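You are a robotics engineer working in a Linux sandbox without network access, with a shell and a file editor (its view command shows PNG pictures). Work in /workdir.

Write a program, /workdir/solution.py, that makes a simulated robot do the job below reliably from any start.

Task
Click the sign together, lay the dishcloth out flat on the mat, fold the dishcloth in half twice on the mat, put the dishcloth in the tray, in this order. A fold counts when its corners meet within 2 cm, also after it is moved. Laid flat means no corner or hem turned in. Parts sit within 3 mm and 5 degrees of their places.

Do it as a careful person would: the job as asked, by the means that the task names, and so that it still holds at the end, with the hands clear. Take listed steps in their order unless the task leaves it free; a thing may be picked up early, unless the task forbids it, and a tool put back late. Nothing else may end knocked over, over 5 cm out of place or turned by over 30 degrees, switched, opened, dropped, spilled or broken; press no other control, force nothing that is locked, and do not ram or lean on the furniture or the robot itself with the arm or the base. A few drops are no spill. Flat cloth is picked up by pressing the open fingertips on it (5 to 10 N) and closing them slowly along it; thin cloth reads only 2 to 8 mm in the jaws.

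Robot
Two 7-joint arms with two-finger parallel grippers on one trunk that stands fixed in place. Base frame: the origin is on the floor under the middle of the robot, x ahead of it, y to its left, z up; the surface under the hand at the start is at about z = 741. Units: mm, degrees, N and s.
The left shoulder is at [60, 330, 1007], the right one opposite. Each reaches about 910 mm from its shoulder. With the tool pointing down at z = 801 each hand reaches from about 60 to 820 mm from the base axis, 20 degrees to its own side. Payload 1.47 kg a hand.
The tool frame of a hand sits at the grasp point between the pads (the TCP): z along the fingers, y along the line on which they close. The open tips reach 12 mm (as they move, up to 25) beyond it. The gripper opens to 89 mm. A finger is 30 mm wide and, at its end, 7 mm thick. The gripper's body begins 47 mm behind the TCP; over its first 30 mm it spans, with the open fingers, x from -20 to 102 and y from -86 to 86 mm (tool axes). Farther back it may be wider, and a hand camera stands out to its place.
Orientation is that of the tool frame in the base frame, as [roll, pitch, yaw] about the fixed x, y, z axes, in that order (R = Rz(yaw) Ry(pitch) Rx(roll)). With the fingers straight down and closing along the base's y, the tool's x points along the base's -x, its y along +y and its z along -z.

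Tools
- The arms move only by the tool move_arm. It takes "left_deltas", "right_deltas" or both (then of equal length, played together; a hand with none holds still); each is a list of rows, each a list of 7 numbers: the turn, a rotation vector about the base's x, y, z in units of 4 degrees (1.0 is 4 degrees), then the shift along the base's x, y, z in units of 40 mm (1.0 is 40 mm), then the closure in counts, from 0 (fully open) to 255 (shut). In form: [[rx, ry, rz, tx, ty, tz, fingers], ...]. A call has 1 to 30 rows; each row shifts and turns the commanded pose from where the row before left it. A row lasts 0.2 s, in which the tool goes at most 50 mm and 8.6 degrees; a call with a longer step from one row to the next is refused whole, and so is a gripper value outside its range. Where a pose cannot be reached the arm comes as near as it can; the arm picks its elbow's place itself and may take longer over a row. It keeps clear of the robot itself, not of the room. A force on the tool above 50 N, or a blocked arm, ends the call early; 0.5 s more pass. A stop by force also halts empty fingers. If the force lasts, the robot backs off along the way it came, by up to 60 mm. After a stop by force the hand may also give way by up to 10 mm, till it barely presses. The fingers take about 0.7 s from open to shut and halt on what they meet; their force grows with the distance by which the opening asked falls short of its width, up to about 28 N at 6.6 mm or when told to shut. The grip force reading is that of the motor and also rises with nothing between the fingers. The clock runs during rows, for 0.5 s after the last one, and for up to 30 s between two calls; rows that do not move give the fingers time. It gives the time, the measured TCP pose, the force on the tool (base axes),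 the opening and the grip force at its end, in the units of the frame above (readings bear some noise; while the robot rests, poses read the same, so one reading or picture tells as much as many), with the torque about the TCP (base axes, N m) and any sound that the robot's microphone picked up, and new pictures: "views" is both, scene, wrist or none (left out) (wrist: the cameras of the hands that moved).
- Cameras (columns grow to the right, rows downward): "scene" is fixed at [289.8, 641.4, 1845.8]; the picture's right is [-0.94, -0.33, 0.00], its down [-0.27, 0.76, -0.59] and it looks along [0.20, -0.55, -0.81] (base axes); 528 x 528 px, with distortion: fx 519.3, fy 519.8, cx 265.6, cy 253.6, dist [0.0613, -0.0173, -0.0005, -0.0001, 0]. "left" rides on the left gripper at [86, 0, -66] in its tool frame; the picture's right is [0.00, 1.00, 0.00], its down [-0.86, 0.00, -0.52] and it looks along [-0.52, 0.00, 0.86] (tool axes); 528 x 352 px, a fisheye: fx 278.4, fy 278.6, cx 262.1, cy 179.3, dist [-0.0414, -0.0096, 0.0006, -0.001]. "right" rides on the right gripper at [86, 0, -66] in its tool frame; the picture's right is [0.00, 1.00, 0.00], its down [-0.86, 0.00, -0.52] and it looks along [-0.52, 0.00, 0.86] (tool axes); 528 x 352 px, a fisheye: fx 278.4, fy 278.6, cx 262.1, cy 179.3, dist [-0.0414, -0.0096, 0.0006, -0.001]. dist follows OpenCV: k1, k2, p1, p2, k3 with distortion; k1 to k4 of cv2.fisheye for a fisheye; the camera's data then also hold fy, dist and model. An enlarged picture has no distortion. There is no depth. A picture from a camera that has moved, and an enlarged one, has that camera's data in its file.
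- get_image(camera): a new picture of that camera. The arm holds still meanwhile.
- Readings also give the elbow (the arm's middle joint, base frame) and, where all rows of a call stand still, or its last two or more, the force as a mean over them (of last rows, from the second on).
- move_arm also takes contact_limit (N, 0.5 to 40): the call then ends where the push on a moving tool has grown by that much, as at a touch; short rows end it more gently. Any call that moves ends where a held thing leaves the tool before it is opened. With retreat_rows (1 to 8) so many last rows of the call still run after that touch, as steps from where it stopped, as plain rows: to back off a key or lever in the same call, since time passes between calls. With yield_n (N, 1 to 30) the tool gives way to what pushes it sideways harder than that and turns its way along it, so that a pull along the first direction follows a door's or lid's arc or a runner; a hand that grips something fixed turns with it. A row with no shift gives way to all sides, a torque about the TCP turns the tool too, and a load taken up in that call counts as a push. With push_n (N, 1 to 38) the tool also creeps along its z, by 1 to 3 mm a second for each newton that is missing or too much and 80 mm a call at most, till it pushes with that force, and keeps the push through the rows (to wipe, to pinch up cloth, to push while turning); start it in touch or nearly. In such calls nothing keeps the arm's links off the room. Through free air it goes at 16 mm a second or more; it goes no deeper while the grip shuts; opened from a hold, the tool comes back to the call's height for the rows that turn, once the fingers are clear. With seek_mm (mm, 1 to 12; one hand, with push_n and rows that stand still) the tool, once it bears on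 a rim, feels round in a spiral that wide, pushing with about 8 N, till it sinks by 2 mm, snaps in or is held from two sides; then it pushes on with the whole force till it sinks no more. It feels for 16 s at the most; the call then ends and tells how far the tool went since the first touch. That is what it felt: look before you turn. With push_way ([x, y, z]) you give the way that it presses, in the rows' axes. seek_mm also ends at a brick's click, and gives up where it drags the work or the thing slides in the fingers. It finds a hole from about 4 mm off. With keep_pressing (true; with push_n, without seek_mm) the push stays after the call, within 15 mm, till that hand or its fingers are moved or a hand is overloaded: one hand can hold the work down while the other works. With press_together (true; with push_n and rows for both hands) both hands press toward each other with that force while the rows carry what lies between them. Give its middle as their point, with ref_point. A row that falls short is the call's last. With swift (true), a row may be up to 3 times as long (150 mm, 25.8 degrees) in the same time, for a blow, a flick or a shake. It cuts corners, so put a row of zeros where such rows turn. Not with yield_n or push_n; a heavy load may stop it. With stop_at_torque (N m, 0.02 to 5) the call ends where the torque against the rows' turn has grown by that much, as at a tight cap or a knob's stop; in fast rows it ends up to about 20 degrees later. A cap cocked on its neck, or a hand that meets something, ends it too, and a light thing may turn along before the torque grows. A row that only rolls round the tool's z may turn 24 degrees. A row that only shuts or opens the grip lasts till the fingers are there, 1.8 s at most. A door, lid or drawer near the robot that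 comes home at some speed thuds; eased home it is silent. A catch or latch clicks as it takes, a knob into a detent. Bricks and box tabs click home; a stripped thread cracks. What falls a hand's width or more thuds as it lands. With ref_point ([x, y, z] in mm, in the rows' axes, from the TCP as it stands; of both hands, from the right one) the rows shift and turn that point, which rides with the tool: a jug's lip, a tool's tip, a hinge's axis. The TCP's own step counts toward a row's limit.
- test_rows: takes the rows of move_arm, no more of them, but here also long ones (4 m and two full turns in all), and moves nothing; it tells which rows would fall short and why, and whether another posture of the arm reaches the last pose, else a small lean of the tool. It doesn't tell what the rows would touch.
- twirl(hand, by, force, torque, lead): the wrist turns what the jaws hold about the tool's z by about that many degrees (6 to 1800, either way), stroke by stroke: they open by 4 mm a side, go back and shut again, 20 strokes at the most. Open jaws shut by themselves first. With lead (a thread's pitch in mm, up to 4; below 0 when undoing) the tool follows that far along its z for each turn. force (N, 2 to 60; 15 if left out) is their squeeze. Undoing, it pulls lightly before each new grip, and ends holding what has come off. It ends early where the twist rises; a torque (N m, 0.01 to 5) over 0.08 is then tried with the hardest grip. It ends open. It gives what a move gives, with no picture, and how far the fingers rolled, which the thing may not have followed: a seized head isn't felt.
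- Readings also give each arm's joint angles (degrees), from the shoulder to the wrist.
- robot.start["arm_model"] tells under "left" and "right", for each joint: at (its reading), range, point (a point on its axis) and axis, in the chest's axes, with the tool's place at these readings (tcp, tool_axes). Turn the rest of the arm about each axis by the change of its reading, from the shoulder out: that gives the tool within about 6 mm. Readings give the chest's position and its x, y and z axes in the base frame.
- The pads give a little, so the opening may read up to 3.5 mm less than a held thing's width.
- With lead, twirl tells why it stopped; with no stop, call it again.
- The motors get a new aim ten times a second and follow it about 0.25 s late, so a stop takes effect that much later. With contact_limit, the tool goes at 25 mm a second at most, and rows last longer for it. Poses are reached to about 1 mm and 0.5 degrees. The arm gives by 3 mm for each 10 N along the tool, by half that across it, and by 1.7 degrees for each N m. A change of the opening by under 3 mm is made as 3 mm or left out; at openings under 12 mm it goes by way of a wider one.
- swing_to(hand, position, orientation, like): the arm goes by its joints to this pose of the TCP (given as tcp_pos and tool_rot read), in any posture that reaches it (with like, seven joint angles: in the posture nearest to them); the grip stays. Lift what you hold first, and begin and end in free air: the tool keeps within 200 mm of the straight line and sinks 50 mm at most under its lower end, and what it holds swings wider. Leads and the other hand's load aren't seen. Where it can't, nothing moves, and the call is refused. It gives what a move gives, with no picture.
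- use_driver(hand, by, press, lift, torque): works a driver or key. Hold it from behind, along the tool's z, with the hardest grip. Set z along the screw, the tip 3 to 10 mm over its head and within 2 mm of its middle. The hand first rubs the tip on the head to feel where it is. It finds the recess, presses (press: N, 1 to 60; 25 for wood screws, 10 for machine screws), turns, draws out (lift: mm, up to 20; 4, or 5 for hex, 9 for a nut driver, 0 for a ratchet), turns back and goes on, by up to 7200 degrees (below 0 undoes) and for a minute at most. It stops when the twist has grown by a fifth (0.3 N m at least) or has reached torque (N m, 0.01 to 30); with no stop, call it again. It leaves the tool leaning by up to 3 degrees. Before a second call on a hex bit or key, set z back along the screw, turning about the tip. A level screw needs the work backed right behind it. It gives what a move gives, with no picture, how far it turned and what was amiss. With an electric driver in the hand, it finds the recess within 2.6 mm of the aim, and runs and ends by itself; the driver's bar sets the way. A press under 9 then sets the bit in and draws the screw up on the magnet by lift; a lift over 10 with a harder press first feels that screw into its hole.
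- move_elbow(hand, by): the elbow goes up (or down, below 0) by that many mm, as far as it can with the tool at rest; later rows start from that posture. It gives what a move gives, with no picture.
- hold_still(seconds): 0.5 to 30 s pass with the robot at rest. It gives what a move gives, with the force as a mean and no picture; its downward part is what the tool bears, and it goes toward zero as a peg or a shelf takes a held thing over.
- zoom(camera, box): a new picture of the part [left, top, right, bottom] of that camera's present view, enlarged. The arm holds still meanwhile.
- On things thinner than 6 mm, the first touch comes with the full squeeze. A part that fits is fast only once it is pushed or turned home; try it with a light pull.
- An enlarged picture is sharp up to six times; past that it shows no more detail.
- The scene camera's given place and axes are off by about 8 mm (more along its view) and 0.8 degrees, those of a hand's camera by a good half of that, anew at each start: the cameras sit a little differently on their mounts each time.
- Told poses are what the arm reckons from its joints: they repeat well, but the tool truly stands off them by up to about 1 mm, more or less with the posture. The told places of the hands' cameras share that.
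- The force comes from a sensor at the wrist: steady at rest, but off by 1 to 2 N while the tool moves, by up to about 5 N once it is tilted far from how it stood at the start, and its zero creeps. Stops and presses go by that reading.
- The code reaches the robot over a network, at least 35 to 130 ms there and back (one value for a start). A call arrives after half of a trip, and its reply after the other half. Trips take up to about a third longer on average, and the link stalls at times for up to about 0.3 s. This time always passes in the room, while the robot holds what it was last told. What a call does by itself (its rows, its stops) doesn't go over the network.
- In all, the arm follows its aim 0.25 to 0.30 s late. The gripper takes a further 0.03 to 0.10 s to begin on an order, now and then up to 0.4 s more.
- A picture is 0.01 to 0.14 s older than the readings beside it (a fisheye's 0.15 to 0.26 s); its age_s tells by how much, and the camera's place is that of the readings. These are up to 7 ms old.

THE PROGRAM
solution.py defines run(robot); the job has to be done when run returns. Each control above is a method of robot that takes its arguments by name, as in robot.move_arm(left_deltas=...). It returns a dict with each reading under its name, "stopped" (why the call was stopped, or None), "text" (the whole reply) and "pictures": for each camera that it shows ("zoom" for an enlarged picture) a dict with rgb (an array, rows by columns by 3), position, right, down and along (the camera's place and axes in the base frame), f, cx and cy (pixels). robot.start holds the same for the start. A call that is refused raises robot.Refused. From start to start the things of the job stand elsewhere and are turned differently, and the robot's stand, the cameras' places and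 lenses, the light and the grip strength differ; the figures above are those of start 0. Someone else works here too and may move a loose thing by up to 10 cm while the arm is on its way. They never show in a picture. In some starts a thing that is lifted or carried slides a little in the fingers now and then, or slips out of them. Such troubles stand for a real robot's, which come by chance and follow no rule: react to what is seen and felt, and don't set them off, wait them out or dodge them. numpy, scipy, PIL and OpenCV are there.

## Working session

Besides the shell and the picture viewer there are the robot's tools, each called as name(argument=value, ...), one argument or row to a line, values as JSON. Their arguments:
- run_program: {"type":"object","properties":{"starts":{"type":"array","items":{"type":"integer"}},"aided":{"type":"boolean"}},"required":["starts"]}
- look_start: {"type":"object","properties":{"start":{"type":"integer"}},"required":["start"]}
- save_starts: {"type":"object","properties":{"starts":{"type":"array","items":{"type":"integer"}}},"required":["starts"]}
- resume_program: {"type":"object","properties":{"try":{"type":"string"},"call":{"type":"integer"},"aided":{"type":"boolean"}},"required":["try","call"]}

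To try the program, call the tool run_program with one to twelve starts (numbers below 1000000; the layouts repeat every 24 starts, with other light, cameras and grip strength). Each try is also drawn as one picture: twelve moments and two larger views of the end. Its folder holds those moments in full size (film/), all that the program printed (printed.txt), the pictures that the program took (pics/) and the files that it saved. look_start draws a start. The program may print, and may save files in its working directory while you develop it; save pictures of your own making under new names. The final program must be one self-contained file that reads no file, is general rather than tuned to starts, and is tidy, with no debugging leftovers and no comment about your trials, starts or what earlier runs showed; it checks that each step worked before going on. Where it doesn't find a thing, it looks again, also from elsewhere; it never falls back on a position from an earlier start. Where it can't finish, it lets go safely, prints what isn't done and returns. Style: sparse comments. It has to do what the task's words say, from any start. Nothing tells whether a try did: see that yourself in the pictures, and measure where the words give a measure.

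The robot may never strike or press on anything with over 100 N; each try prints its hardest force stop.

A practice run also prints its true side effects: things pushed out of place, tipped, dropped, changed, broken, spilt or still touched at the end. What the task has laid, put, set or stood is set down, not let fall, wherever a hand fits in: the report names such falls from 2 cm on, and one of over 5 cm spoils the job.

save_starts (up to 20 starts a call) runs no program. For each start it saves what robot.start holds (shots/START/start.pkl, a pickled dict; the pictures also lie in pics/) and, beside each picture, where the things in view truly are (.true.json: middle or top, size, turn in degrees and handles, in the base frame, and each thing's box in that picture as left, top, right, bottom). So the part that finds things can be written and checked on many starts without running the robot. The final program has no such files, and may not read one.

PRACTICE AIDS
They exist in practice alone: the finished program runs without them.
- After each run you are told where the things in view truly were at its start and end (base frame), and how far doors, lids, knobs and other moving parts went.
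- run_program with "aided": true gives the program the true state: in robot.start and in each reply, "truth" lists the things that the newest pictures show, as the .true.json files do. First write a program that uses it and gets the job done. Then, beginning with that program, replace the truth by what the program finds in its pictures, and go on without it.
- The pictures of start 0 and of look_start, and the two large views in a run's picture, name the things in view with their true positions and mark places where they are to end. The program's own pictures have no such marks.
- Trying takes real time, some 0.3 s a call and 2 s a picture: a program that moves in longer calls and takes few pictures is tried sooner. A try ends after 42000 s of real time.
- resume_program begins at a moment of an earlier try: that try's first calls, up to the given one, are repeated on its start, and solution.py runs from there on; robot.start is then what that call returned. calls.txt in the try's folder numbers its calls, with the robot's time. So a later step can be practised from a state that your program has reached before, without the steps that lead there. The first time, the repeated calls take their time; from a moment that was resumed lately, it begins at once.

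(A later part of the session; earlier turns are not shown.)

```bash
cd /workdir; ls; wc -l src/*.py; cat fin.sh mk.sh
```

```text
dev
fin.sh
lastz.sh
lastz2.sh
mk.sh
ms.sh
pics
pk.sh
runs
shots
solution.py
src
start0
states
tmp
   408 src/a_core.py
    81 src/b_view.py
   124 src/c_fit.py
   233 src/d_parts.py
   136 src/dbg.py
   298 src/e_chart.py
    86 src/f_plan.py
   294 src/g_sign.py
   238 src/h_cloth.py
   201 src/i_fold.py
    88 src/j_main.py
  2187 total
#!/bin/bash
# final build: src without dbg lines, CFG inlined
cd /workdir; python3 - <<'P'
import glob,re
s=''.join(open(f).read() for f in sorted(glob.glob('src/[a-z]_*.py')))
s=''.join(l for l in s.splitlines(True) if not l.rstrip().endswith('#dbg'))
CFG=eval(re.search(r"CFG=(dict\(.*\))",open('src/dbg.py').read())[1])
s=re.sub(r"CFG\['(\w+)'\]",lambda m:repr(CFG[m[1]]),s)
open('solution.py','w').write(s)
P
python3 -m pyflakes solution.py 2>/dev/null; grep -nE "dbg|CFG|report\(" solution.py
#!/bin/bash
cd /workdir; cat src/[a-z]_*.py src/dbg.py dev/$1.py > solution.py
```

```bash
cd /workdir; cat src/a_core.py
```

```text
"""Click the price sign together, then lay out, fold twice and put away the dishcloth."""
import collections
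import contextlib
import functools
import itertools
import re

import cv2
import numpy as np
from scipy.optimize import least_squares
from scipy.spatial.transform import Rotation

X, Y, Z = np.eye(3)
TABLE = 740.0
MAT = 741.0


class Failed(Exception):
    """A step did not work."""


class Hopeless(Exception):
    """Trying again will not help."""


# ---------------------------------------------------------------- geometry

def unit(v):
    v = np.asarray(v, float)
    return v / np.linalg.norm(v, axis=-1, keepdims=True)


def norm(v):
    return np.linalg.norm(v, axis=-1)


def sin(deg):
    return np.sin(np.radians(deg))


def cos(deg):
    return np.cos(np.radians(deg))


def wrap(deg, period=360):
    return (deg + period / 2) % period - period / 2


def heading(deg):
    return np.array([cos(deg), sin(deg), 0.0])


def bearing(v):
    return np.degrees(np.arctan2(v[1], v[0]))


def at(p, z):
    return np.array([p[0], p[1], z], float)


def turn(axis, deg):
    return Rotation.from_rotvec(unit(axis) * np.radians(deg)).as_matrix()


def turn_between(R0, R1):
    return Rotation.from_matrix(R1 @ R0.T).as_rotvec(degrees=True)


def tool(azimuth, tilt=0.0, roll=0.0):
    """Fingers down, camera side toward the azimuth; a positive tilt points them to that side."""
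    return turn(Z, azimuth) @ turn(Y, -tilt) @ turn(X, roll) @ np.diag([1.0, -1.0, -1.0])


def tip(width):
    """How far the fingertips reach beyond the TCP at this opening."""
    return 12 + 13 * np.sqrt(max(0.0, 1 - (width / 89) ** 2))


def ramp(n):
    return np.arange(1, n + 1) / n


def polyline(points, step):
    points = np.array(points, float)
    s = np.r_[0, np.cumsum(norm(np.diff(points, axis=0)))]
    marks = ramp(int(np.ceil(s[-1] / step))) * s[-1]
    return np.stack([np.interp(marks, s, column) for column in points.T], 1)


class Box:
    def __init__(self, centre, R, size):
        self.centre, self.R, self.half = np.array(centre, float), R, np.array(size, float) / 2

    def lattice(self):
        return block(*np.outer(self.half, np.linspace(-1, 1, 7))) @ self.R.T + self.centre

    def distance(self, points):
        d = np.abs((points - self.centre) @ self.R) - self.half
        return norm(np.maximum(d, 0)) + np.minimum(d.max(-1), 0)

    def hides(self, origin, points, margin):
        start, ways = (origin - self.centre) @ self.R, (points - origin) @ self.R + 1e-9
        a, b = (-self.half - margin - start) / ways, (self.half + margin - start) / ways
        enter, leave = np.minimum(a, b).max(-1), np.maximum(a, b).min(-1)
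        return (enter < leave) & (enter < 1) & (enter > 0)


def boxed(pieces, p, R):
    return [Box(p + R @ (piece.min(0) + piece.max(0)) / 2, R, np.ptp(piece, axis=0)) for piece in pieces]


def balls_in(low, high, radius):
    """Spheres (x, y, z, r) that line the inside of a box."""
    low, high = np.array(low) + radius, np.array(high) - radius
    axes = [np.linspace(a, b, 1 + int(np.ceil(abs(b - a) / (1.6 * radius) - 1e-6))) for a, b in zip(low, high)]
    return np.array([(*p, radius) for p in itertools.product(*axes)])


@functools.lru_cache(None)
def hand_shape(width):
    w, t = width / 2, tip(width)
    linkage = [(x, w + y, t - z, 10) for x in (-4, 4) for y, z in ((10, 46), (22, 55), (34, 64), (42 - w / 5, 68 + w / 4))]
    finger = np.vstack([balls_in((-15, w, t - 14), (15, w + 7, t), 3.5),
                        balls_in((-15, w, t - 44), (15, w + 14, t - 13), 7), linkage])
    body = np.vstack([balls_in((-24, -51, -75), (24, 51, -46), 12),
                      balls_in((-36, -52, -175), (36, 52, -70), 26),
                      balls_in((-54, -18, -122), (-30, 18, -80), 12),
                      balls_in((76, -20, -102), (110, 20, -60), 14),
                      [(45, 0, -115, 12), (65, 0, -103, 12), (0, 0, -200, 44), (0, 0, -245, 48)]])
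    return np.vstack([finger, finger * [1, -1, 1, 1], body])


# ---------------------------------------------------------------- kinematics

class Chain:
    """Batched kinematics of one arm, from the model that the robot tells."""

    def __init__(self, start, side):
        model = start["arm_model"][side]
        origin, axes = np.array(start["chest position"]), np.array(start["chest axes"])
        self.zero, self.limits = np.array(model["at"]), np.array(model["range"])
        self.points = np.array(model["point"]) @ axes + origin
        self.axes = unit(np.array(model["axis"]) @ axes)
        self.tcp = np.array(model["tcp"]) @ axes + origin
        self.frame = Rotation.from_matrix((np.array(model["tool_axes"]) @ axes).T).as_matrix()
        self.skew = np.array([np.cross(np.eye(3), a) for a in self.axes])
        self.shoulder, self.balked = self.points[0], np.empty((0, 7))

    def forward(self, q):
        d = np.radians(q - self.zero)[..., None, None]
        turns = np.eye(3) + np.sin(d) * self.skew + (1 - np.cos(d)) * (self.skew @ self.skew)
        R, t = np.tile(np.eye(3), (len(q), 1, 1)), np.zeros((len(q), 3))
        points, axes = np.empty((2, len(q), 7, 3))
        for i in range(7):
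            points[:, i], axes[:, i] = R @ self.points[i] + t, R @ self.axes[i]
            R = R @ turns[:, i]
            t = points[:, i] - R @ self.points[i]
        return R @ self.tcp + t, R @ self.frame, points, axes

    def linearise(self, q, p, R):
        p0, R0, points, axes = self.forward(q)
        error = np.c_[p - p0, 200 * Rotation.from_matrix(R @ R0.swapaxes(1, 2)).as_rotvec()]
        return error, np.concatenate([np.cross(axes, p0[:, None] - points), 200 * axes], 2)

    def solve(self, p, R, q, relax=30):
        """Joint angles and a strain figure (above 10: out of reach) for each pose, starting from q."""
        weight = np.array([0, 0, 60, 0, 20, 0, 3.0])
        for i in range(relax + 12):
            error, Jt = self.linearise(q, p, R)
            error *= np.minimum(1, 120 / (norm(error) + 1e-9))[:, None]
            pull = weight * (i < relax)
            step = np.linalg.solve(Jt @ Jt.swapaxes(1, 2) + np.diag(pull + 40),
                                   Jt @ error[..., None] - (pull * np.radians(q))[..., None])[..., 0]
            q = np.clip(q + np.clip(np.degrees(step), -20, 20), self.limits[:, 0] + 3, self.limits[:, 1] - 3)
        error, Jt = self.linearise(q, p, R)
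        margin = np.minimum(q - self.limits[:, 0], self.limits[:, 1] - q)
        agility = np.linalg.svd(Jt, compute_uv=False)[:, -1]
        strain = ((q[:, 2] / 50) ** 2 + (q[:, 4] / 70) ** 2 + (q[:, 6] / 170) ** 2
                  + (np.maximum(0, 25 - margin) ** 2).sum(1) / 80
                  + (np.maximum(0, 50 - q[:, 3]) / 9) ** 2 + (np.maximum(0, 50 - agility) / 18) ** 2
                  + 5 * (np.abs(q[:, None] - self.balked).max(2) < 10).sum(1))
        return q, strain + np.where(norm(error) > 1, 100 + norm(error), 0)

    def postures(self, p, R):
        """The most relaxed posture, elbow up, for each pose."""
        p, R = np.reshape(p, (-1, 3)), np.reshape(R, (-1, 3, 3))
        out = p - 240 * R[:, :, 2] - self.shoulder
        base = np.degrees(np.arctan2(out[:, 1], out[:, 0])) * self.axes[0, 2].round()
        seeds = np.array([(0, 10, 0, 105, q5, q6, q7) for q5, q6 in ((0, 60), (0, -40), (50, 40), (-50, 40))
                          for q7 in (-110, 0, 110)], float)
        q = np.tile(seeds, (len(p), 1))
        q[:, 0] = np.repeat(base, len(seeds))
        q, strain = self.solve(np.repeat(p, len(seeds), 0), np.repeat(R, len(seeds), 0), q)
        best = strain.reshape(len(p), -1).argmin(1) + np.arange(len(p)) * len(seeds)
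        return q[best], strain[best]

    def links(self, q):
        """Spheres along the base, the upper arm and the cranked forearm."""
        points, axes = self.forward(q)[2:]
        shoulder, elbow, wrist = points[:, 1], points[:, 3], points[:, 4]
        crank = wrist - axes[:, 4] * ((wrist - elbow) * axes[:, 4]).sum(1, keepdims=True) * 0.7
        balls = [np.c_[a + (b - a) * t, np.full(len(q), radius)] for a, b, radius, count
                 in ((shoulder - Z * 200, shoulder, 76.0, 2), (shoulder, elbow, 66.0, 4), (elbow, crank, 58.0, 2), (crank, wrist, 52.0, 4))
                 for t in ramp(count)]
        return np.stack(balls, 1)


# ---------------------------------------------------------------- motion

class Rig:
    """The robot with its latest readings and what is known to stand around it."""

    def __init__(self, robot):
        self.robot, self.reading, self.settled, self.rows_played = robot, robot.start, False, 0
        self.fixtures, self.parts = {"unseen": [Box((950, 0, TABLE + 130), np.eye(3), (460, 1400, 260))]}, []
        self.trunk = Box((-35, 0, 1100), np.eye(3), (140, 340, 720))
        self.mat, self.low, self.high, self.doubted = None, None, None, []
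        self.dropped, self.uncovered = False, False
        self.left, self.right = self.hands = Hand(self, "left"), Hand(self, "right")

    def call(self, control, **arguments):
        try:
            reply = getattr(self.robot, control)(**arguments)
        except self.robot.Refused as why:
            raise Failed(f"{control} was refused: {why}") from None
        if "left_tcp_pos" in reply:
            self.reading, self.settled = reply, control == "hold_still"
        return reply

    disturbed = property(lambda self: self.dropped or self.uncovered or any(part.fumbled > 1 for part in self.parts))

    def all(self, kind):
        return [part for part in self.parts if type(part) is kind]

    def settle(self):
        """Pictures lag behind the readings, so they only count once the arms have come to rest."""
        if not self.settled:
            self.call("hold_still", seconds=0.8)

    def play(self, tracks, **options):
        """Runs (position, orientation, opening) rows for each hand; None keeps a value. Returns why it stopped."""
        for first in range(0, len(next(iter(tracks.values()))), 30):
            before = {hand: (hand.aim_p, hand.aim_R) for hand in tracks}
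            rows = {hand.side + "_deltas": [hand.row(*pose) for pose in track[first:first + 30]]
                    for hand, track in tracks.items()}
            try:
                stopped = self.call("move_arm", views="none", **rows, **options)["stopped"]
            except Failed:
                for hand, aim in before.items():
                    hand.aim_p, hand.aim_R = aim
                raise
            self.rows_played = first + next((int(n) for n in re.findall(r"in row (\d+)", stopped or "")), 30)
            for hand in tracks:
                if stopped or "push_n" in options:
                    hand.aim_p = hand.p
                if stopped and norm(turn_between(hand.R, hand.aim_R)) > 1.5:
                    hand.aim_R = hand.R
            if stopped:
                return stopped
        return None

    def clearance(self, balls, ignore=(), floor=True):
        """Least gap between each set of spheres and the room."""
        gap = balls[..., 2] - TABLE if floor else np.full(balls.shape[:-1], 999.0)
        loose = [part.boxes() for part in self.parts if part not in ignore and not part.holder]
        for box in itertools.chain([self.trunk], *self.fixtures.values(), *loose):
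            gap = np.minimum(gap, box.distance(balls[..., :3]))
        return (gap - balls[..., 3]).min(-1)


class Hand:
    def __init__(self, rig, side):
        self.rig, self.side = rig, side
        self.sign = 1 if side == "left" else -1
        self.chain = Chain(rig.robot.start, side)
        self.aim_p, self.aim_R = self.p, self.R
        self.opening = 0.0 if self.read("finger_force") > 10 else float(self.width)
        self.held, self.squeezed = None, 0.0
        self.eye = Eye(self)

    def read(self, name):
        return np.array(self.rig.reading[f"{self.side}_{name}"], float)

    p = property(lambda self: self.read("tcp_pos"))
    R = property(lambda self: Rotation.from_euler("xyz", self.read("tool_rot"), degrees=True).as_matrix())
    q = property(lambda self: self.read("joint angles"))
    width = property(lambda self: self.read("gripper_width"))
    force = property(lambda self: self.read("ft_force"))
    torque = property(lambda self: self.read("wrist_torque"))
    other = property(lambda self: self.rig.right if self.sign > 0 else self.rig.left)

    def outward(self, p):
        return bearing(p - self.chain.shoulder)

    def row(self, p, R, opening):
        p = self.aim_p if p is None else np.array(p, float)
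        R = self.aim_R if R is None else R
        self.opening = self.opening if opening is None else float(opening)
        row = [*turn_between(self.aim_R, R) / 4, *(p - self.aim_p) / 40, np.clip(255 * (1 - self.opening / 89), 0, 255)]
        self.aim_p, self.aim_R = p, R
        return [float(v) for v in row]

    def play(self, track, **options):
        return self.rig.play({self: track}, **options)

    def line(self, p=None, R=None, opening=None, step=25.0, rows=None):
        p = self.aim_p if p is None else np.array(p, float)
        spin = np.zeros(3) if R is None else turn_between(self.aim_R, R)
        rows = rows or int(max(1, np.ceil(norm(p - self.aim_p) / step), np.ceil(norm(spin) / 6)))
        return [(self.aim_p + (p - self.aim_p) * t,
                 Rotation.from_rotvec(spin * t, degrees=True).as_matrix() @ self.aim_R, opening) for t in ramp(rows)]

    def move(self, p=None, R=None, opening=None, step=25.0, rest=0):
        """A straight move through free air, which has to arrive."""
        p, R = self.aim_p if p is None else p, self.aim_R if R is None else R
        for _ in range(2):
            stopped = self.play(self.line(p, R, opening, step) + [(None, None, None)] * rest)
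            if stopped:
                break
            if norm(self.p - p) < 3 and norm(turn_between(self.R, R)) < 2:
                return
            self.aim_p, self.aim_R = self.p, self.R
        raise Failed(f"the {self.side} hand did not arrive: {stopped or 'out of reach'}")

    def grip(self, opening):
        if opening != self.opening:
            self.play([(None, None, opening)] + [(None, None, None)] * (2 if opening == 0 else 0))

    def shape(self, p, R, opening):
        balls = np.vstack([hand_shape(round(float(opening))), *([self.held.balls()] if self.held else [])])
        centres = np.einsum("nij,kj->nki", np.reshape(R, (-1, 3, 3)), balls[:, :3]) + np.reshape(p, (-1, 1, 3))
        return np.concatenate([centres, np.broadcast_to(balls[:, 3:], (*centres.shape[:2], 1))], 2)

    def body(self, q, opening):
        p, R = self.chain.forward(q)[:2]
        return np.concatenate([self.shape(p, R, opening), self.chain.links(q)], 1)

    def room(self, q, opening, ignore=(), alone=False):
        """Least gap to the room and, unless that is going to make way, to the other arm in each posture."""
        mine = self.body(q, opening)
        if alone:
            return self.rig.clearance(mine, ignore)
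        theirs = self.other.body(self.other.q[None], self.other.width)[0]
        large, theirs = mine[:, mine[0, :, 3] > 10], theirs[theirs[:, 3] > 10]
        apart = norm(large[:, :, None, :3] - theirs[:, :3]) - large[:, :, None, 3] - theirs[:, 3]
        return np.minimum(self.rig.clearance(mine, ignore), apart.min((1, 2)) - 30)

    def route(self, goal):
        """Postures from here to the goal that keep clear, raising the arm where needed."""
        start, best = self.q, None
        ends = self.room(np.array([start, goal]), self.width).min()
        for lift, fold in ((0, 0), (12, 0), (20, 15), (32, 20), (45, 35)):
            up = np.array([0, -lift, 0, fold, 0, 0, 0.0])
            via = [start, goal] if lift == 0 else [start, *np.clip([start + up, goal + up], *(self.chain.limits + [6, -6]).T), goal]
            gap = self.room(polyline(via, 4), self.width).min()
            if best is None or gap > best[0]:
                best = gap, via
            if gap > min(30, ends - 2):
                break
        if best[0] < min(6, ends - 2):
            raise Failed(f"no clear way for the {self.side} arm")
        return best[1]

    def swing(self, q):
        """Goes to a posture along the joints' straight line, in parts that the robot takes as given."""
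        start = self.q
        p = self.chain.forward(start + (q - start) * np.linspace(0, 1, 13)[:, None])[0]
        bulge = norm(p - np.linspace(p[0], p[-1], 13)).max()
        if bulge > 120 or p[:, 2].min() < min(p[0, 2], p[-1, 2]) - 30:
            self.swing((start + q) / 2)
            return self.swing(q)
        p, R = (v[0] for v in self.chain.forward(q[None])[:2])
        try:
            stopped = self.rig.call("swing_to", hand=self.side, position=p.tolist(), like=q.tolist(),
                                    orientation=Rotation.from_matrix(R).as_euler("xyz", degrees=True).tolist())["stopped"]
        except Failed:
            if np.abs(q - start).max() < 25:
                raise
            self.swing((start + q) / 2)
            return self.swing(q)
        self.aim_p, self.aim_R = (self.p, self.R) if stopped else (p, R)
        if stopped:
            raise Failed(f"the {self.side} arm was stopped: {stopped}")

    def go(self, p, R, q=None):
        if q is None:
            (q,), (strain,) = self.chain.postures(p, R)
            if strain > 100:
                raise Failed(f"the {self.side} arm cannot reach {np.round(p)}")
        if np.abs(q - self.q).max() < 12 and self.room(polyline([self.q, q + 1e-3], 3), self.width).min() > 10:
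            return self.move(p, R)
        try:
            for posture in self.route(q)[1:]:
                self.swing(posture)
        except Failed:
            self.chain.balked = np.vstack([self.chain.balked, q])
            raise

    def home_in(self, p, R):
        """Corrects for the play in the joints."""
        self.move(p, R, step=10, rest=2)
        if norm(self.p - p) > 0.4:
            self.move(self.aim_p + p - self.p, rest=2)

    def park(self):
        p = np.array([330, self.sign * 600, 1010.0])
        if norm(self.p - p) > 20:
            self.go(p, tool(self.outward(p)))
```

```bash
cd /workdir; cat src/b_view.py src/c_fit.py src/d_parts.py
```

```text
# ---------------------------------------------------------------- cameras

class View:
    """A hand camera's picture; the mount is a turn and a shift that correct the told camera, in tool axes."""

    def __init__(self, picture, p, R, width, mount=np.zeros(6)):
        self.picture, self.p, self.R, self.width = picture, p, R, float(width)
        self.rgb = picture["rgb"].astype(np.float32)
        self.size = np.array(self.rgb.shape[1::-1])
        self.focal = np.array([picture["f"], picture.get("fy", picture["f"])])
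        self.middle = np.array([picture["cx"], picture["cy"]])
        self.fisheye = picture["dist"] if picture.get("model") == "fisheye" else None
        self.mounted(mount)

    def mounted(self, mount):
        self.mount = mount
        twist = Rotation.from_rotvec(self.R @ mount[3:], degrees=True).as_matrix()
        self.origin = self.picture["position"] + self.R @ mount[:3]
        self.axes = np.array([self.picture[k] for k in ("right", "down", "along")]) @ twist.T
        return self

    def project(self, points):
        q = (points - self.origin) @ self.axes.T
        if self.fisheye is None:
            return q[..., :2] / np.maximum(q[..., 2:], 1) * self.focal + self.middle
        r = norm(q[..., :2])[..., None] + 1e-9
        angle = np.minimum(np.arctan2(r, q[..., 2:]), 1.4)
        return q[..., :2] / r * angle * np.polyval([*self.fisheye[::-1], 1], angle ** 2) * self.focal + self.middle

    def rays(self, pixels):
        q = (np.asarray(pixels, float) - self.middle) / self.focal
        if self.fisheye is None:
            return unit(np.concatenate([q, np.ones_like(q[..., :1])], -1)) @ self.axes
        angle = r = norm(q)[..., None] + 1e-9
        for _ in range(6):
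            angle = r / np.polyval([*self.fisheye[::-1], 1], angle ** 2)
        return np.concatenate([q / r * np.sin(angle), np.cos(angle)], -1) @ self.axes

    def onto(self, pixels, z):
        rays = self.rays(pixels)
        return self.origin + rays * (z - self.origin[2]) / np.minimum(rays[..., 2:], -1e-3)


class Eye:
    def __init__(self, hand):
        self.hand, self.mount, self.calibrated = hand, np.zeros(6), False
        start = hand.rig.robot.start
        first = start["pictures"].get(hand.side) or hand.rig.call("get_image", camera=hand.side)["pictures"][hand.side]
        self.lens = View(first, hand.p, hand.R, hand.width)
        self.place = hand.R.T @ (first["position"] - hand.p)
        self.axis = hand.R.T @ first["along"]

    def view(self, picture):
        return View(picture, self.hand.p, self.hand.R, self.hand.width, self.mount)

    def wide(self):
        self.hand.rig.settle()
        return self.view(self.hand.rig.call("get_image", camera=self.hand.side)["pictures"][self.hand.side])

    def zoom(self, point, size):
        """An enlarged picture about this many millimetres across."""
        hand, lens = self.hand, self.lens.mounted(self.mount)
        hand.rig.settle()
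        point = lens.p + lens.R @ hand.R.T @ (point - hand.p)
        half = np.clip(np.arctan(size / 2 / norm(point - lens.origin)) * lens.focal[0], 30, lens.size[1] / 2 - 1)
        middle = np.clip(lens.project(point), half, lens.size - half)
        box = [int(v) for v in (*(middle - half), *(middle + half))]
        return self.view(hand.rig.call("zoom", camera=hand.side, box=box)["pictures"]["zoom"])

    def pose(self, point, R, distance, pitch=0.0):
        """Where the TCP has to be to see the point at this distance, so many degrees above the picture's middle."""
        return point - R @ (turn(Y, pitch) @ self.axis * distance + self.place)

    def vantages(self, point, azimuths, tilts, distances, pitch=12.0, alone=False):
        """Reachable, clear poses (p, R, q, strain) from which the point is seen."""
        hand = self.hand
        poses = [(self.pose(point, tool(azimuth, tilt), distance, pitch), tool(azimuth, tilt))
                 for azimuth in azimuths for tilt in tilts for distance in distances]
        q, strain = hand.chain.postures(*map(np.array, zip(*poses)))
        clear = hand.room(q, 89, alone=alone) > 12
        return [(*pose, q[i], strain[i]) for i, pose in enumerate(poses) if clear[i] and strain[i] < 9]
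# ---------------------------------------------------------------- outlines

def block(x, y, z):
    return np.array(list(itertools.product(x, y, z)), float)


def barrel(rings, x=0.0):
    """A convex body of revolution about z, from (radius, height) pairs."""
    return np.array([(x + r * cos(a), r * sin(a), z) for r, z in rings for a in range(0, 360, 15)])


def fingers(width):
    w, t = width / 2, tip(width)
    pieces = (block((-15, 15), (w, w + 7), (t - 40, t)), block((-10, 10), (w + 7, w + 14), (t - 40, t - 13)),
              block((-18, 18), (w - 1, w + 21), (t - 52, t - 33)), block((-19, 19), (max(w - 8, 2), w + 34), (t - 66, t - 50)),
              block((-20, 20), (max(w - 22, 0), w + 52), (t - 90, t - 62)))
    return [piece * (1, side, 1) for piece in pieces for side in (1, -1)]


PALM = [block((-52, 38), (-52, 52), (-260, -46)), block((30, 110), (-20, 20), (-125, -60))]


def placed(pieces, p, R):
    return [piece @ R.T + p for piece in pieces]


def stencil(view, pieces, margin=0.0):
    """The pixels that convex pieces cover, grown by a margin in pixels."""
    mask = np.zeros(view.rgb.shape[:2], np.uint8)
    for piece in pieces:
        ahead = piece[(piece - view.origin) @ view.axes[2] > 5]
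        if len(ahead):
            hull = cv2.convexHull(np.clip(view.project(ahead) * 8, -30000, 30000).round().astype(np.int32))
            cv2.fillConvexPoly(mask, hull, 1, shift=3)
    return cv2.distanceTransform(1 - mask, cv2.DIST_L2, 3) <= margin


def own_hand(view, margin):
    return stencil(view, placed(fingers(view.width), view.p, view.R), margin)


def sample(image, pixels):
    pixels = np.asarray(pixels, np.float32)
    flat = pixels.reshape(len(pixels), -1, 2)
    values = cv2.remap(image.astype(np.float32), flat, None, cv2.INTER_LINEAR, borderMode=cv2.BORDER_REPLICATE)
    return values.reshape(pixels.shape[:-1] + image.shape[2:])


def outline(view, pieces, screens, spacing):
    """Points on the outline of convex pieces that no screening box hides, and the outward normals in the picture."""
    flat = [view.project(piece).astype(np.float32) for piece in pieces]
    orders = [cv2.convexHull(corners, returnPoints=False)[:, 0] for corners in flat]
    points, normals = [], []
    for i, (piece, order) in enumerate(zip(pieces, orders)):
        for a, b in zip(order, np.roll(order, -1)):
            n = int(norm(piece[b] - piece[a]) / spacing + 0.6)
            along = flat[i][b] - flat[i][a]
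            if n == 0 or norm(along) < 1.5:
                continue
            normal = unit([along[1], -along[0]])
            line = piece[a] + (piece[b] - piece[a]) * (ramp(n) - 0.5 / n)[:, None]
            for point, outside in zip(line, (view.project(line) + 2 * normal).tolist()):
                if all(j == i or cv2.pointPolygonTest(flat[j][orders[j]], outside, False) < 0 for j in range(len(pieces))):
                    points.append(point)
                    normals.append(normal)
    points, normals = np.reshape(points, (-1, 3)), np.reshape(normals, (-1, 2))
    pixels = view.project(points)
    shown = ((pixels > 3) & (pixels < view.size - 4)).all(1)
    for box in screens:
        shown &= ~box.hides(view.origin, points, 1.5)
    return points[shown], normals[shown]


def edges(likeness, pixels, normals, reach):
    """Offset and height of the steepest fall in likeness along each normal; with several kinds of likeness any counts."""
    t = np.arange(-int(reach) - 4, int(reach) + 5)
    across = normals[:, None, None, ::-1] * (1, -1) * np.array([-2, 0, 2])[:, None]
    profile = sample(likeness, pixels[:, None, None] + normals[:, None, None] * t[:, None, None] + across).mean(2)
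    fall = (profile[:, :-6] + 2 * profile[:, 1:-5] + 2 * profile[:, 2:-4]
            - 2 * profile[:, 4:-2] - 2 * profile[:, 5:-1] - profile[:, 6:]) / 5
    fall, t = fall if likeness.ndim == 2 else norm(np.maximum(fall, 0)), t[3:-3]
    best = 1 + (fall * (1 - 0.3 * (t / t[-1]) ** 2))[:, 1:-1].argmax(1)
    a, b, c = (fall[np.arange(len(best)), best + k] for k in (-1, 0, 1))
    return t[best] + np.clip((a - c) / (2 * np.minimum(a - 2 * b + c, -1e-6)), -1, 1), b


def fit(sights, p, R, freedom, reaches=(6, 4, 2, 1, 0.7), slack=0.0, contrast=0.12, spacing=1.5):
    """Moves a model till its outline lies on the edges in the pictures.

    A sight is (view, likeness, screens, pieces); freedom is how far the model may be expected to shift and turn
    along its own axes, slack how far true edges may lie off it. Returns the pose and the share of the outline that an edge confirms.
    """
    freedom, state, support = np.array(freedom, float), np.zeros(6), 0.0

    def pose(v):
        return p + R @ (v[:3] * freedom[:3]), R @ Rotation.from_rotvec(v[3:] * freedom[3:], degrees=True).as_matrix()

    for reach in reaches:
        p1, R1 = pose(state)
        found, heights = [], []
        for view, likeness, screens, pieces in sights:
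            points, normals = outline(view, placed(pieces, p1, R1), screens, spacing)
            if len(points):
                scale = view.focal[0] / norm(points - view.origin)
                offsets, height = edges(likeness, view.project(points), normals, max(2, (reach + slack) * scale.mean()))
                found.append((view, (points - p1) @ R1, view.project(points) + normals * offsets[:, None], normals / scale[:, None]))
                heights.append(height)
        if sum(map(len, heights)) < 12:
            return p1, R1, 0.0
        heights = np.concatenate(heights)
        weights = np.clip(heights / contrast - 0.5, 0, 1)

        def misses(v):
            p2, R2 = pose(v)
            return np.concatenate([((view.project(local @ R2.T + p2) - target) * normal).sum(1) for view, local, target, normal in found])

        for _ in range(4):
            miss = misses(state)
            J = np.stack([(misses(state + 1e-3 * d) - miss) / 1e-3 for d in np.eye(6)], 1)
            weight = weights / (1 + (miss / (0.3 * reach + 2 * slack)) ** 2) ** 2 / (0.6 * reach) ** 2
            state = state - np.linalg.solve(J.T @ (J * weight[:, None]) + np.eye(6), J.T @ (weight * miss) + state)
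        if reach >= 1:
            support = np.mean((np.abs(misses(state)) < reach + slack) & (heights > contrast))
    return *pose(state), support


# ---------------------------------------------------------------- the parts of the sign

def tint(weights):
    """A likeness made of weighted sums of the logarithms of red, green and blue."""
    return lambda view: np.log(cv2.GaussianBlur(view.rgb, (0, 0), 0.7) + 4) @ np.float32(weights)


def gleam(view):
    """Steel differs from the ground in hue and is lighter than its own shadow; its highlights are cut off."""
    light = tint((0.4, 0.3, 0.3))(view)
    ground = np.log(cv2.medianBlur(np.uint8(view.rgb @ (0.4, 0.3, 0.3)), 151) + 4.0)
    return np.dstack([HUE(view), 0.95 * np.minimum(light - ground, 0.12)])


Grip = collections.namedtuple("Grip", "take hold width firm drawback")
WARM, RED, YELLOW, DARK = map(tint, ((1, 0, -1), (1, -1, 0), (0, 1, -1), (1, 0, -1.7)))
HUE = tint(np.kron(((1.5, 0.75), (0, -1.5), (-1.5, 0.75)), (1, -1)))
ANY = tint(np.kron(((0.3, 1, 0.5), (0.3, 0, -1), (0.3, -1, 0.5)), (1, -1)))


class Part:
    """Its own x runs along it and its z points up in the finished sign; the origin is in the middle of its underside."""

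    solid, handles, spins = [], [], (0, 180)
    travel, resists, takes, slack = 11, 6, 37, 0
    shade, levels, core, lies, raised, facing = "black", (0.4,), 1, [(np.eye(3), 0)], 0, 0

    def __init__(self, p, R):
        self.holder, self.host, self.local = None, None, (np.array(p, float), R)
        self.confirmed, self.touches_cloth, self.fumbled = False, False, 0

    @property
    def pose(self):
        carrier = self.holder or self.host
        return self.local if carrier is None else (carrier.p + carrier.R @ self.local[0], carrier.R @ self.local[1])

    def place(self, p, R, holder=None, host=None):
        self.holder, self.host = holder, host
        carrier = holder or host
        self.local = (p, R) if carrier is None else (carrier.R.T @ (p - carrier.p), carrier.R.T @ R)

    p = property(lambda self: self.pose[0])
    R = property(lambda self: self.pose[1])
    height = property(lambda self: max(piece[:, 2].max() for piece in self.solid))
    centre = property(lambda self: self.p + self.R[:, 2] * self.height / 2)
    crown = height
    name = property(lambda self: type(self).__name__.lower())

    def stands_on(self, other):
        return self is other or (self.host is not None and self.host.stands_on(other))

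    def pieces(self):
        return placed(self.solid, *self.pose)

    def boxes(self):
        return boxed(self.solid, *self.pose)

    def balls(self):
        balls = np.vstack([balls_in(piece.min(0) - 1, piece.max(0) + 1, 6) for piece in self.solid])
        return np.c_[balls[:, :3] @ self.local[1].T + self.local[0], balls[:, 3]]

    def look(self):
        """The pieces whose outline shows in a picture, and the likeness that shows it."""
        return self.solid, DARK

    def guesses(self):
        """The poses that a rough sighting leaves open."""
        return [(self.p + self.R @ shift, self.R) for shift in (0 * Y, 5 * Y, -5 * Y)]

    def read(self, view):
        """Settles what the outline leaves open."""

    def rests(self, spot):
        """Poses in which it can be put aside."""
        return [(spot, turn(Z, yaw)) for yaw in range(0, 360, 30)]

    def stances(self):
        """The orientations that it may take on as the fingers close, each with its drawback."""
        return [(self.R, 0.0)]

    def leans(self):
        return range(-60, 61, 10)

    def grips(self):
        p, R = self.pose
        floor = min(piece[:, 2].min() for piece in self.pieces())
        grips = []
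        for (middle, size, firm), (stance, drawback), axis in itertools.product(self.handles, self.stances(), range(3)):
            width = size[axis]
            if abs(stance[2, axis]) > 0.3 or width > 80:
                continue
            for y, lean in itertools.product((stance[:, axis], -stance[:, axis]), self.leans()):
                z = turn(y, lean) @ unit(y * y[2] - Z)
                axes = np.stack([np.cross(y, z), y, z], 1)
                tips = p + stance @ middle + 10 * z
                lowest = tips[2] - 15 * abs(axes[2, 0]) - (width / 2 + 12) * abs(y[2])
                tcp = tips + Z * max(0, floor + 1.3 - lowest) - tip(width) * z
                awkward = drawback + (width > 40) + 2 * (not firm) + (lean / 45) ** 2 * (self.name != "post")
                grips.append(Grip((R.T @ (tcp - p), R.T @ axes), (stance.T @ (tcp - p), stance.T @ axes),
                                  width, firm and width < 40, awkward))
        return grips


class Foot(Part):
    solid = [block((-55, 55), (-27.5, 27.5), (0, 14)), *(barrel([(4.4, 14), (4.4, 25)], x) for x in (-32, 32))]
    face = np.vstack([block((d - 55, 55 - d), (d - 27.5, 27.5 - d), (z,)) for d, z in ((0.25, 11.3), (0.9, 13), (3, 14))])

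    def look(self):
        return [self.face], WARM


class Post(Part):
    """Polished: only what faces up shows, for the rest mirrors the table."""

    solid = [barrel([(9, 0), (9, 60)]), barrel([(4.4, 60), (4.4, 68.5), (3, 71)])]
    handles = [((0, 0, 35), (18, 18, 71), True), ((0, 0, 14), (18, 18, 99), False), ((0, 0, 52), (18, 18, 99), False)]
    spins, shade, levels, core, lies = range(0, 360, 20), "steel", (0.8,), (0.85, 0.65, 1), [(turn(Y, 90), 0), (np.eye(3), 0.3)]
    upright = property(lambda self: self.R[2, 2] > 0.8)
    slack = property(lambda self: 0 if self.upright else 0.6)

    def look(self):
        if self.upright:
            return self.solid, ANY
        up = self.R[2]
        side = unit(np.cross(up, Z))
        arc = [s * side * across + up * height for across, height in ((7.4, 3), (6.4, 6.4), (3.4, 8.3)) for s in (1, -1)]
        return [np.array([q * scale + Z * z for q in arc for z in ends]) for scale, ends in ((1, (0, 60)), (0.55, (60, 70.5)))], gleam

    def guesses(self):
        ways = [self.R] if self.upright else [self.R, turn(Z, 180) @ self.R]
        return [(self.centre - R[:, 2] * back, R) for R in ways for back in ((35.5,) if self.upright else (18, 27, 36, 45))]

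    def rests(self, spot):
        return [(spot + Z * 9 - heading(yaw) * 35, turn(Z, yaw) @ turn(Y, 90)) for yaw in range(0, 360, 30)]

    def stances(self):
        if self.upright:
            return [(self.R @ turn(Z, spin), 0.0) for spin in range(0, 90, 15)]
        level = turn(Z, bearing(self.R[:, 2])) @ turn(Y, 90)
        return [(level @ turn(Z, spin), (spin / 9) ** 2) for spin in (-14, -7, 0, 7, 14)]

    def leans(self):
        return (-70, -55, 55, 70) if self.upright else (-35, -20, 0, 20, 35)


class Frame(Part):
    solid = [block((-46.7, 46.7), (-9.8, 9.8), (0, 17)), *(block((38 * s, 47 * s), (-4.4, 4.4), (17, 55.5)) for s in (1, -1))]
    handles = [((0, 0, 8.5), (94, 20, 17), True), *(((x, 0, 42), (9, 99, 28), False) for x in (42.5, -42.5))]
    crown, levels, lies = 17, (0.28, 0.6), [(np.eye(3), 0), (turn(X, 90), 0.15)]


class Card(Part):
    solid, travel, takes = [block((-42, 42), (-0.8, 0.8), (0, 60))], 39, 10
    handles = [((0, 0, 49), (84, 2, 22), True)]
    shade, levels, raised, facing = "yellow", (0.3, 0.6, 0.9), 8, 0.5

    def look(self):
        return [block((-42, 42), (-0.7, 0.7), (0 if self.holder or self.host else 13, 60))], YELLOW

    def rests(self, spot):
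        return []

    def stances(self):
        return [(turn(Z, bearing(self.R[:, 0])) @ turn(X, lean), (lean / 4) ** 2) for lean in (-6, -3, 0, 3, 6)]


class Clip(Part):
    solid, travel, resists = [block((-34.8, 34.8), (-5.9, 5.9), (0, 29.7))], 10, 9.5
    handles = [((0, 0, 18), (70, 12, 24), True)]
    shade, levels, lies = "red", (0.5, 0.9), [(np.eye(3), 0), (turn(X, 90), 0.15)]

    def look(self):
        return self.solid, RED

    def read(self, view):
        """Lying on its side, it shows its lettering toward its top."""
        if abs(self.R[2, 1]) > 0.5:
            lines = np.array([block(range(-18, 19), (6 * self.R[2, 1],), (z,)) for z in (7, 23)])
            lower, upper = sample(RED(view), view.project(lines @ self.R.T + self.p)).mean(1)
            if lower < upper:
                self.place(2 * self.centre - self.p, turn(Z, 180) @ self.R)


def screens(rig, part):
    """What may stand between a camera and this part."""
    return ([box for other in rig.parts if other is not part for box in other.boxes()] + rig.fixtures.get("block", [])
            + [box for hand in rig.hands for box in boxed(fingers(hand.width) + PALM, hand.p, hand.R)])


def measure(rig, part, views, shift, twist, reaches=(8, 5, 3, 2, 1, 0.6), axes=np.eye(3)):
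    """Fits the part and all on it to the pictures; it may shift and twist by about so much along the given axes."""
    (p, R), pivot, sights = part.pose, part.centre, []
    for member in (other for other in rig.parts if other.stands_on(part)):
        pieces, likeness = member.look()
        local = [(piece - pivot) @ axes for piece in placed(pieces, *member.pose)]
        sights += [(view, likeness(view), screens(rig, member), local) for view in views]
    p1, R1, support = fit(sights, pivot, axes, np.maximum([*shift, *twist], 0.01), reaches, part.slack)
    if support > 0.35:
        part.place(p1 + R1 @ axes.T @ (p - pivot), R1 @ axes.T @ R, part.holder, part.host)
    return support


def calibrate(hand, foot):
    """Finds how the camera really sits on the hand, from views of the foot's top."""
    eye, p, R = hand.eye, at(foot.p, TABLE), foot.R
    hand.other.park()
    spots = eye.vantages(p, hand.outward(p) + np.arange(-90, 91, 30), (15, 35, 55), (215, 260))
    chosen = sorted(spots, key=lambda spot: spot[3])[:1]
    for _ in range(min(6, len(spots) - 1)):
        chosen.append(max(spots, key=lambda spot: min(norm(turn_between(spot[1], other[1])) for other in chosen) - spot[3]))
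    seen = []
    for spot in sorted(chosen, key=lambda spot: spot[2][6]):
        hand.go(*spot[:3])
        view = eye.zoom(p, 165)
        p1, R1, support = fit([(view, WARM(view), screens(hand.rig, foot), [foot.face])], p, R,
                              (8, 8, 8, 2, 2, 3), (16, 12, 8, 5, 3, 2, 1, 0.6, 0.4), spacing=2)
        if support > 0.6:
            seen.append((view, view.project(foot.face @ R1.T + p1)))
    if len(seen) < 4:
        raise Failed("the foot is not where it was seen")

    def misses(v):
        face = foot.face @ (turn(Z, v[9]) @ R).T + p + v[6:9]
        return np.ravel([(view.mounted(v[:6]).project(face) - corners) * norm(p - view.origin) / view.focal[0]
                         for view, corners in seen])

    v = least_squares(lambda v: np.r_[misses(v) / 0.4, v[:3] / 4, v[3:6] / 0.4, v[8] / 0.5], np.zeros(10), loss="soft_l1").x
    if misses(v).std() > 0.8:
        raise Failed("the views of the foot do not agree")
    eye.mount, eye.calibrated = v[:6], True
    foot.place(at(p + v[6:9], TABLE), turn(Z, v[9]) @ R)
```

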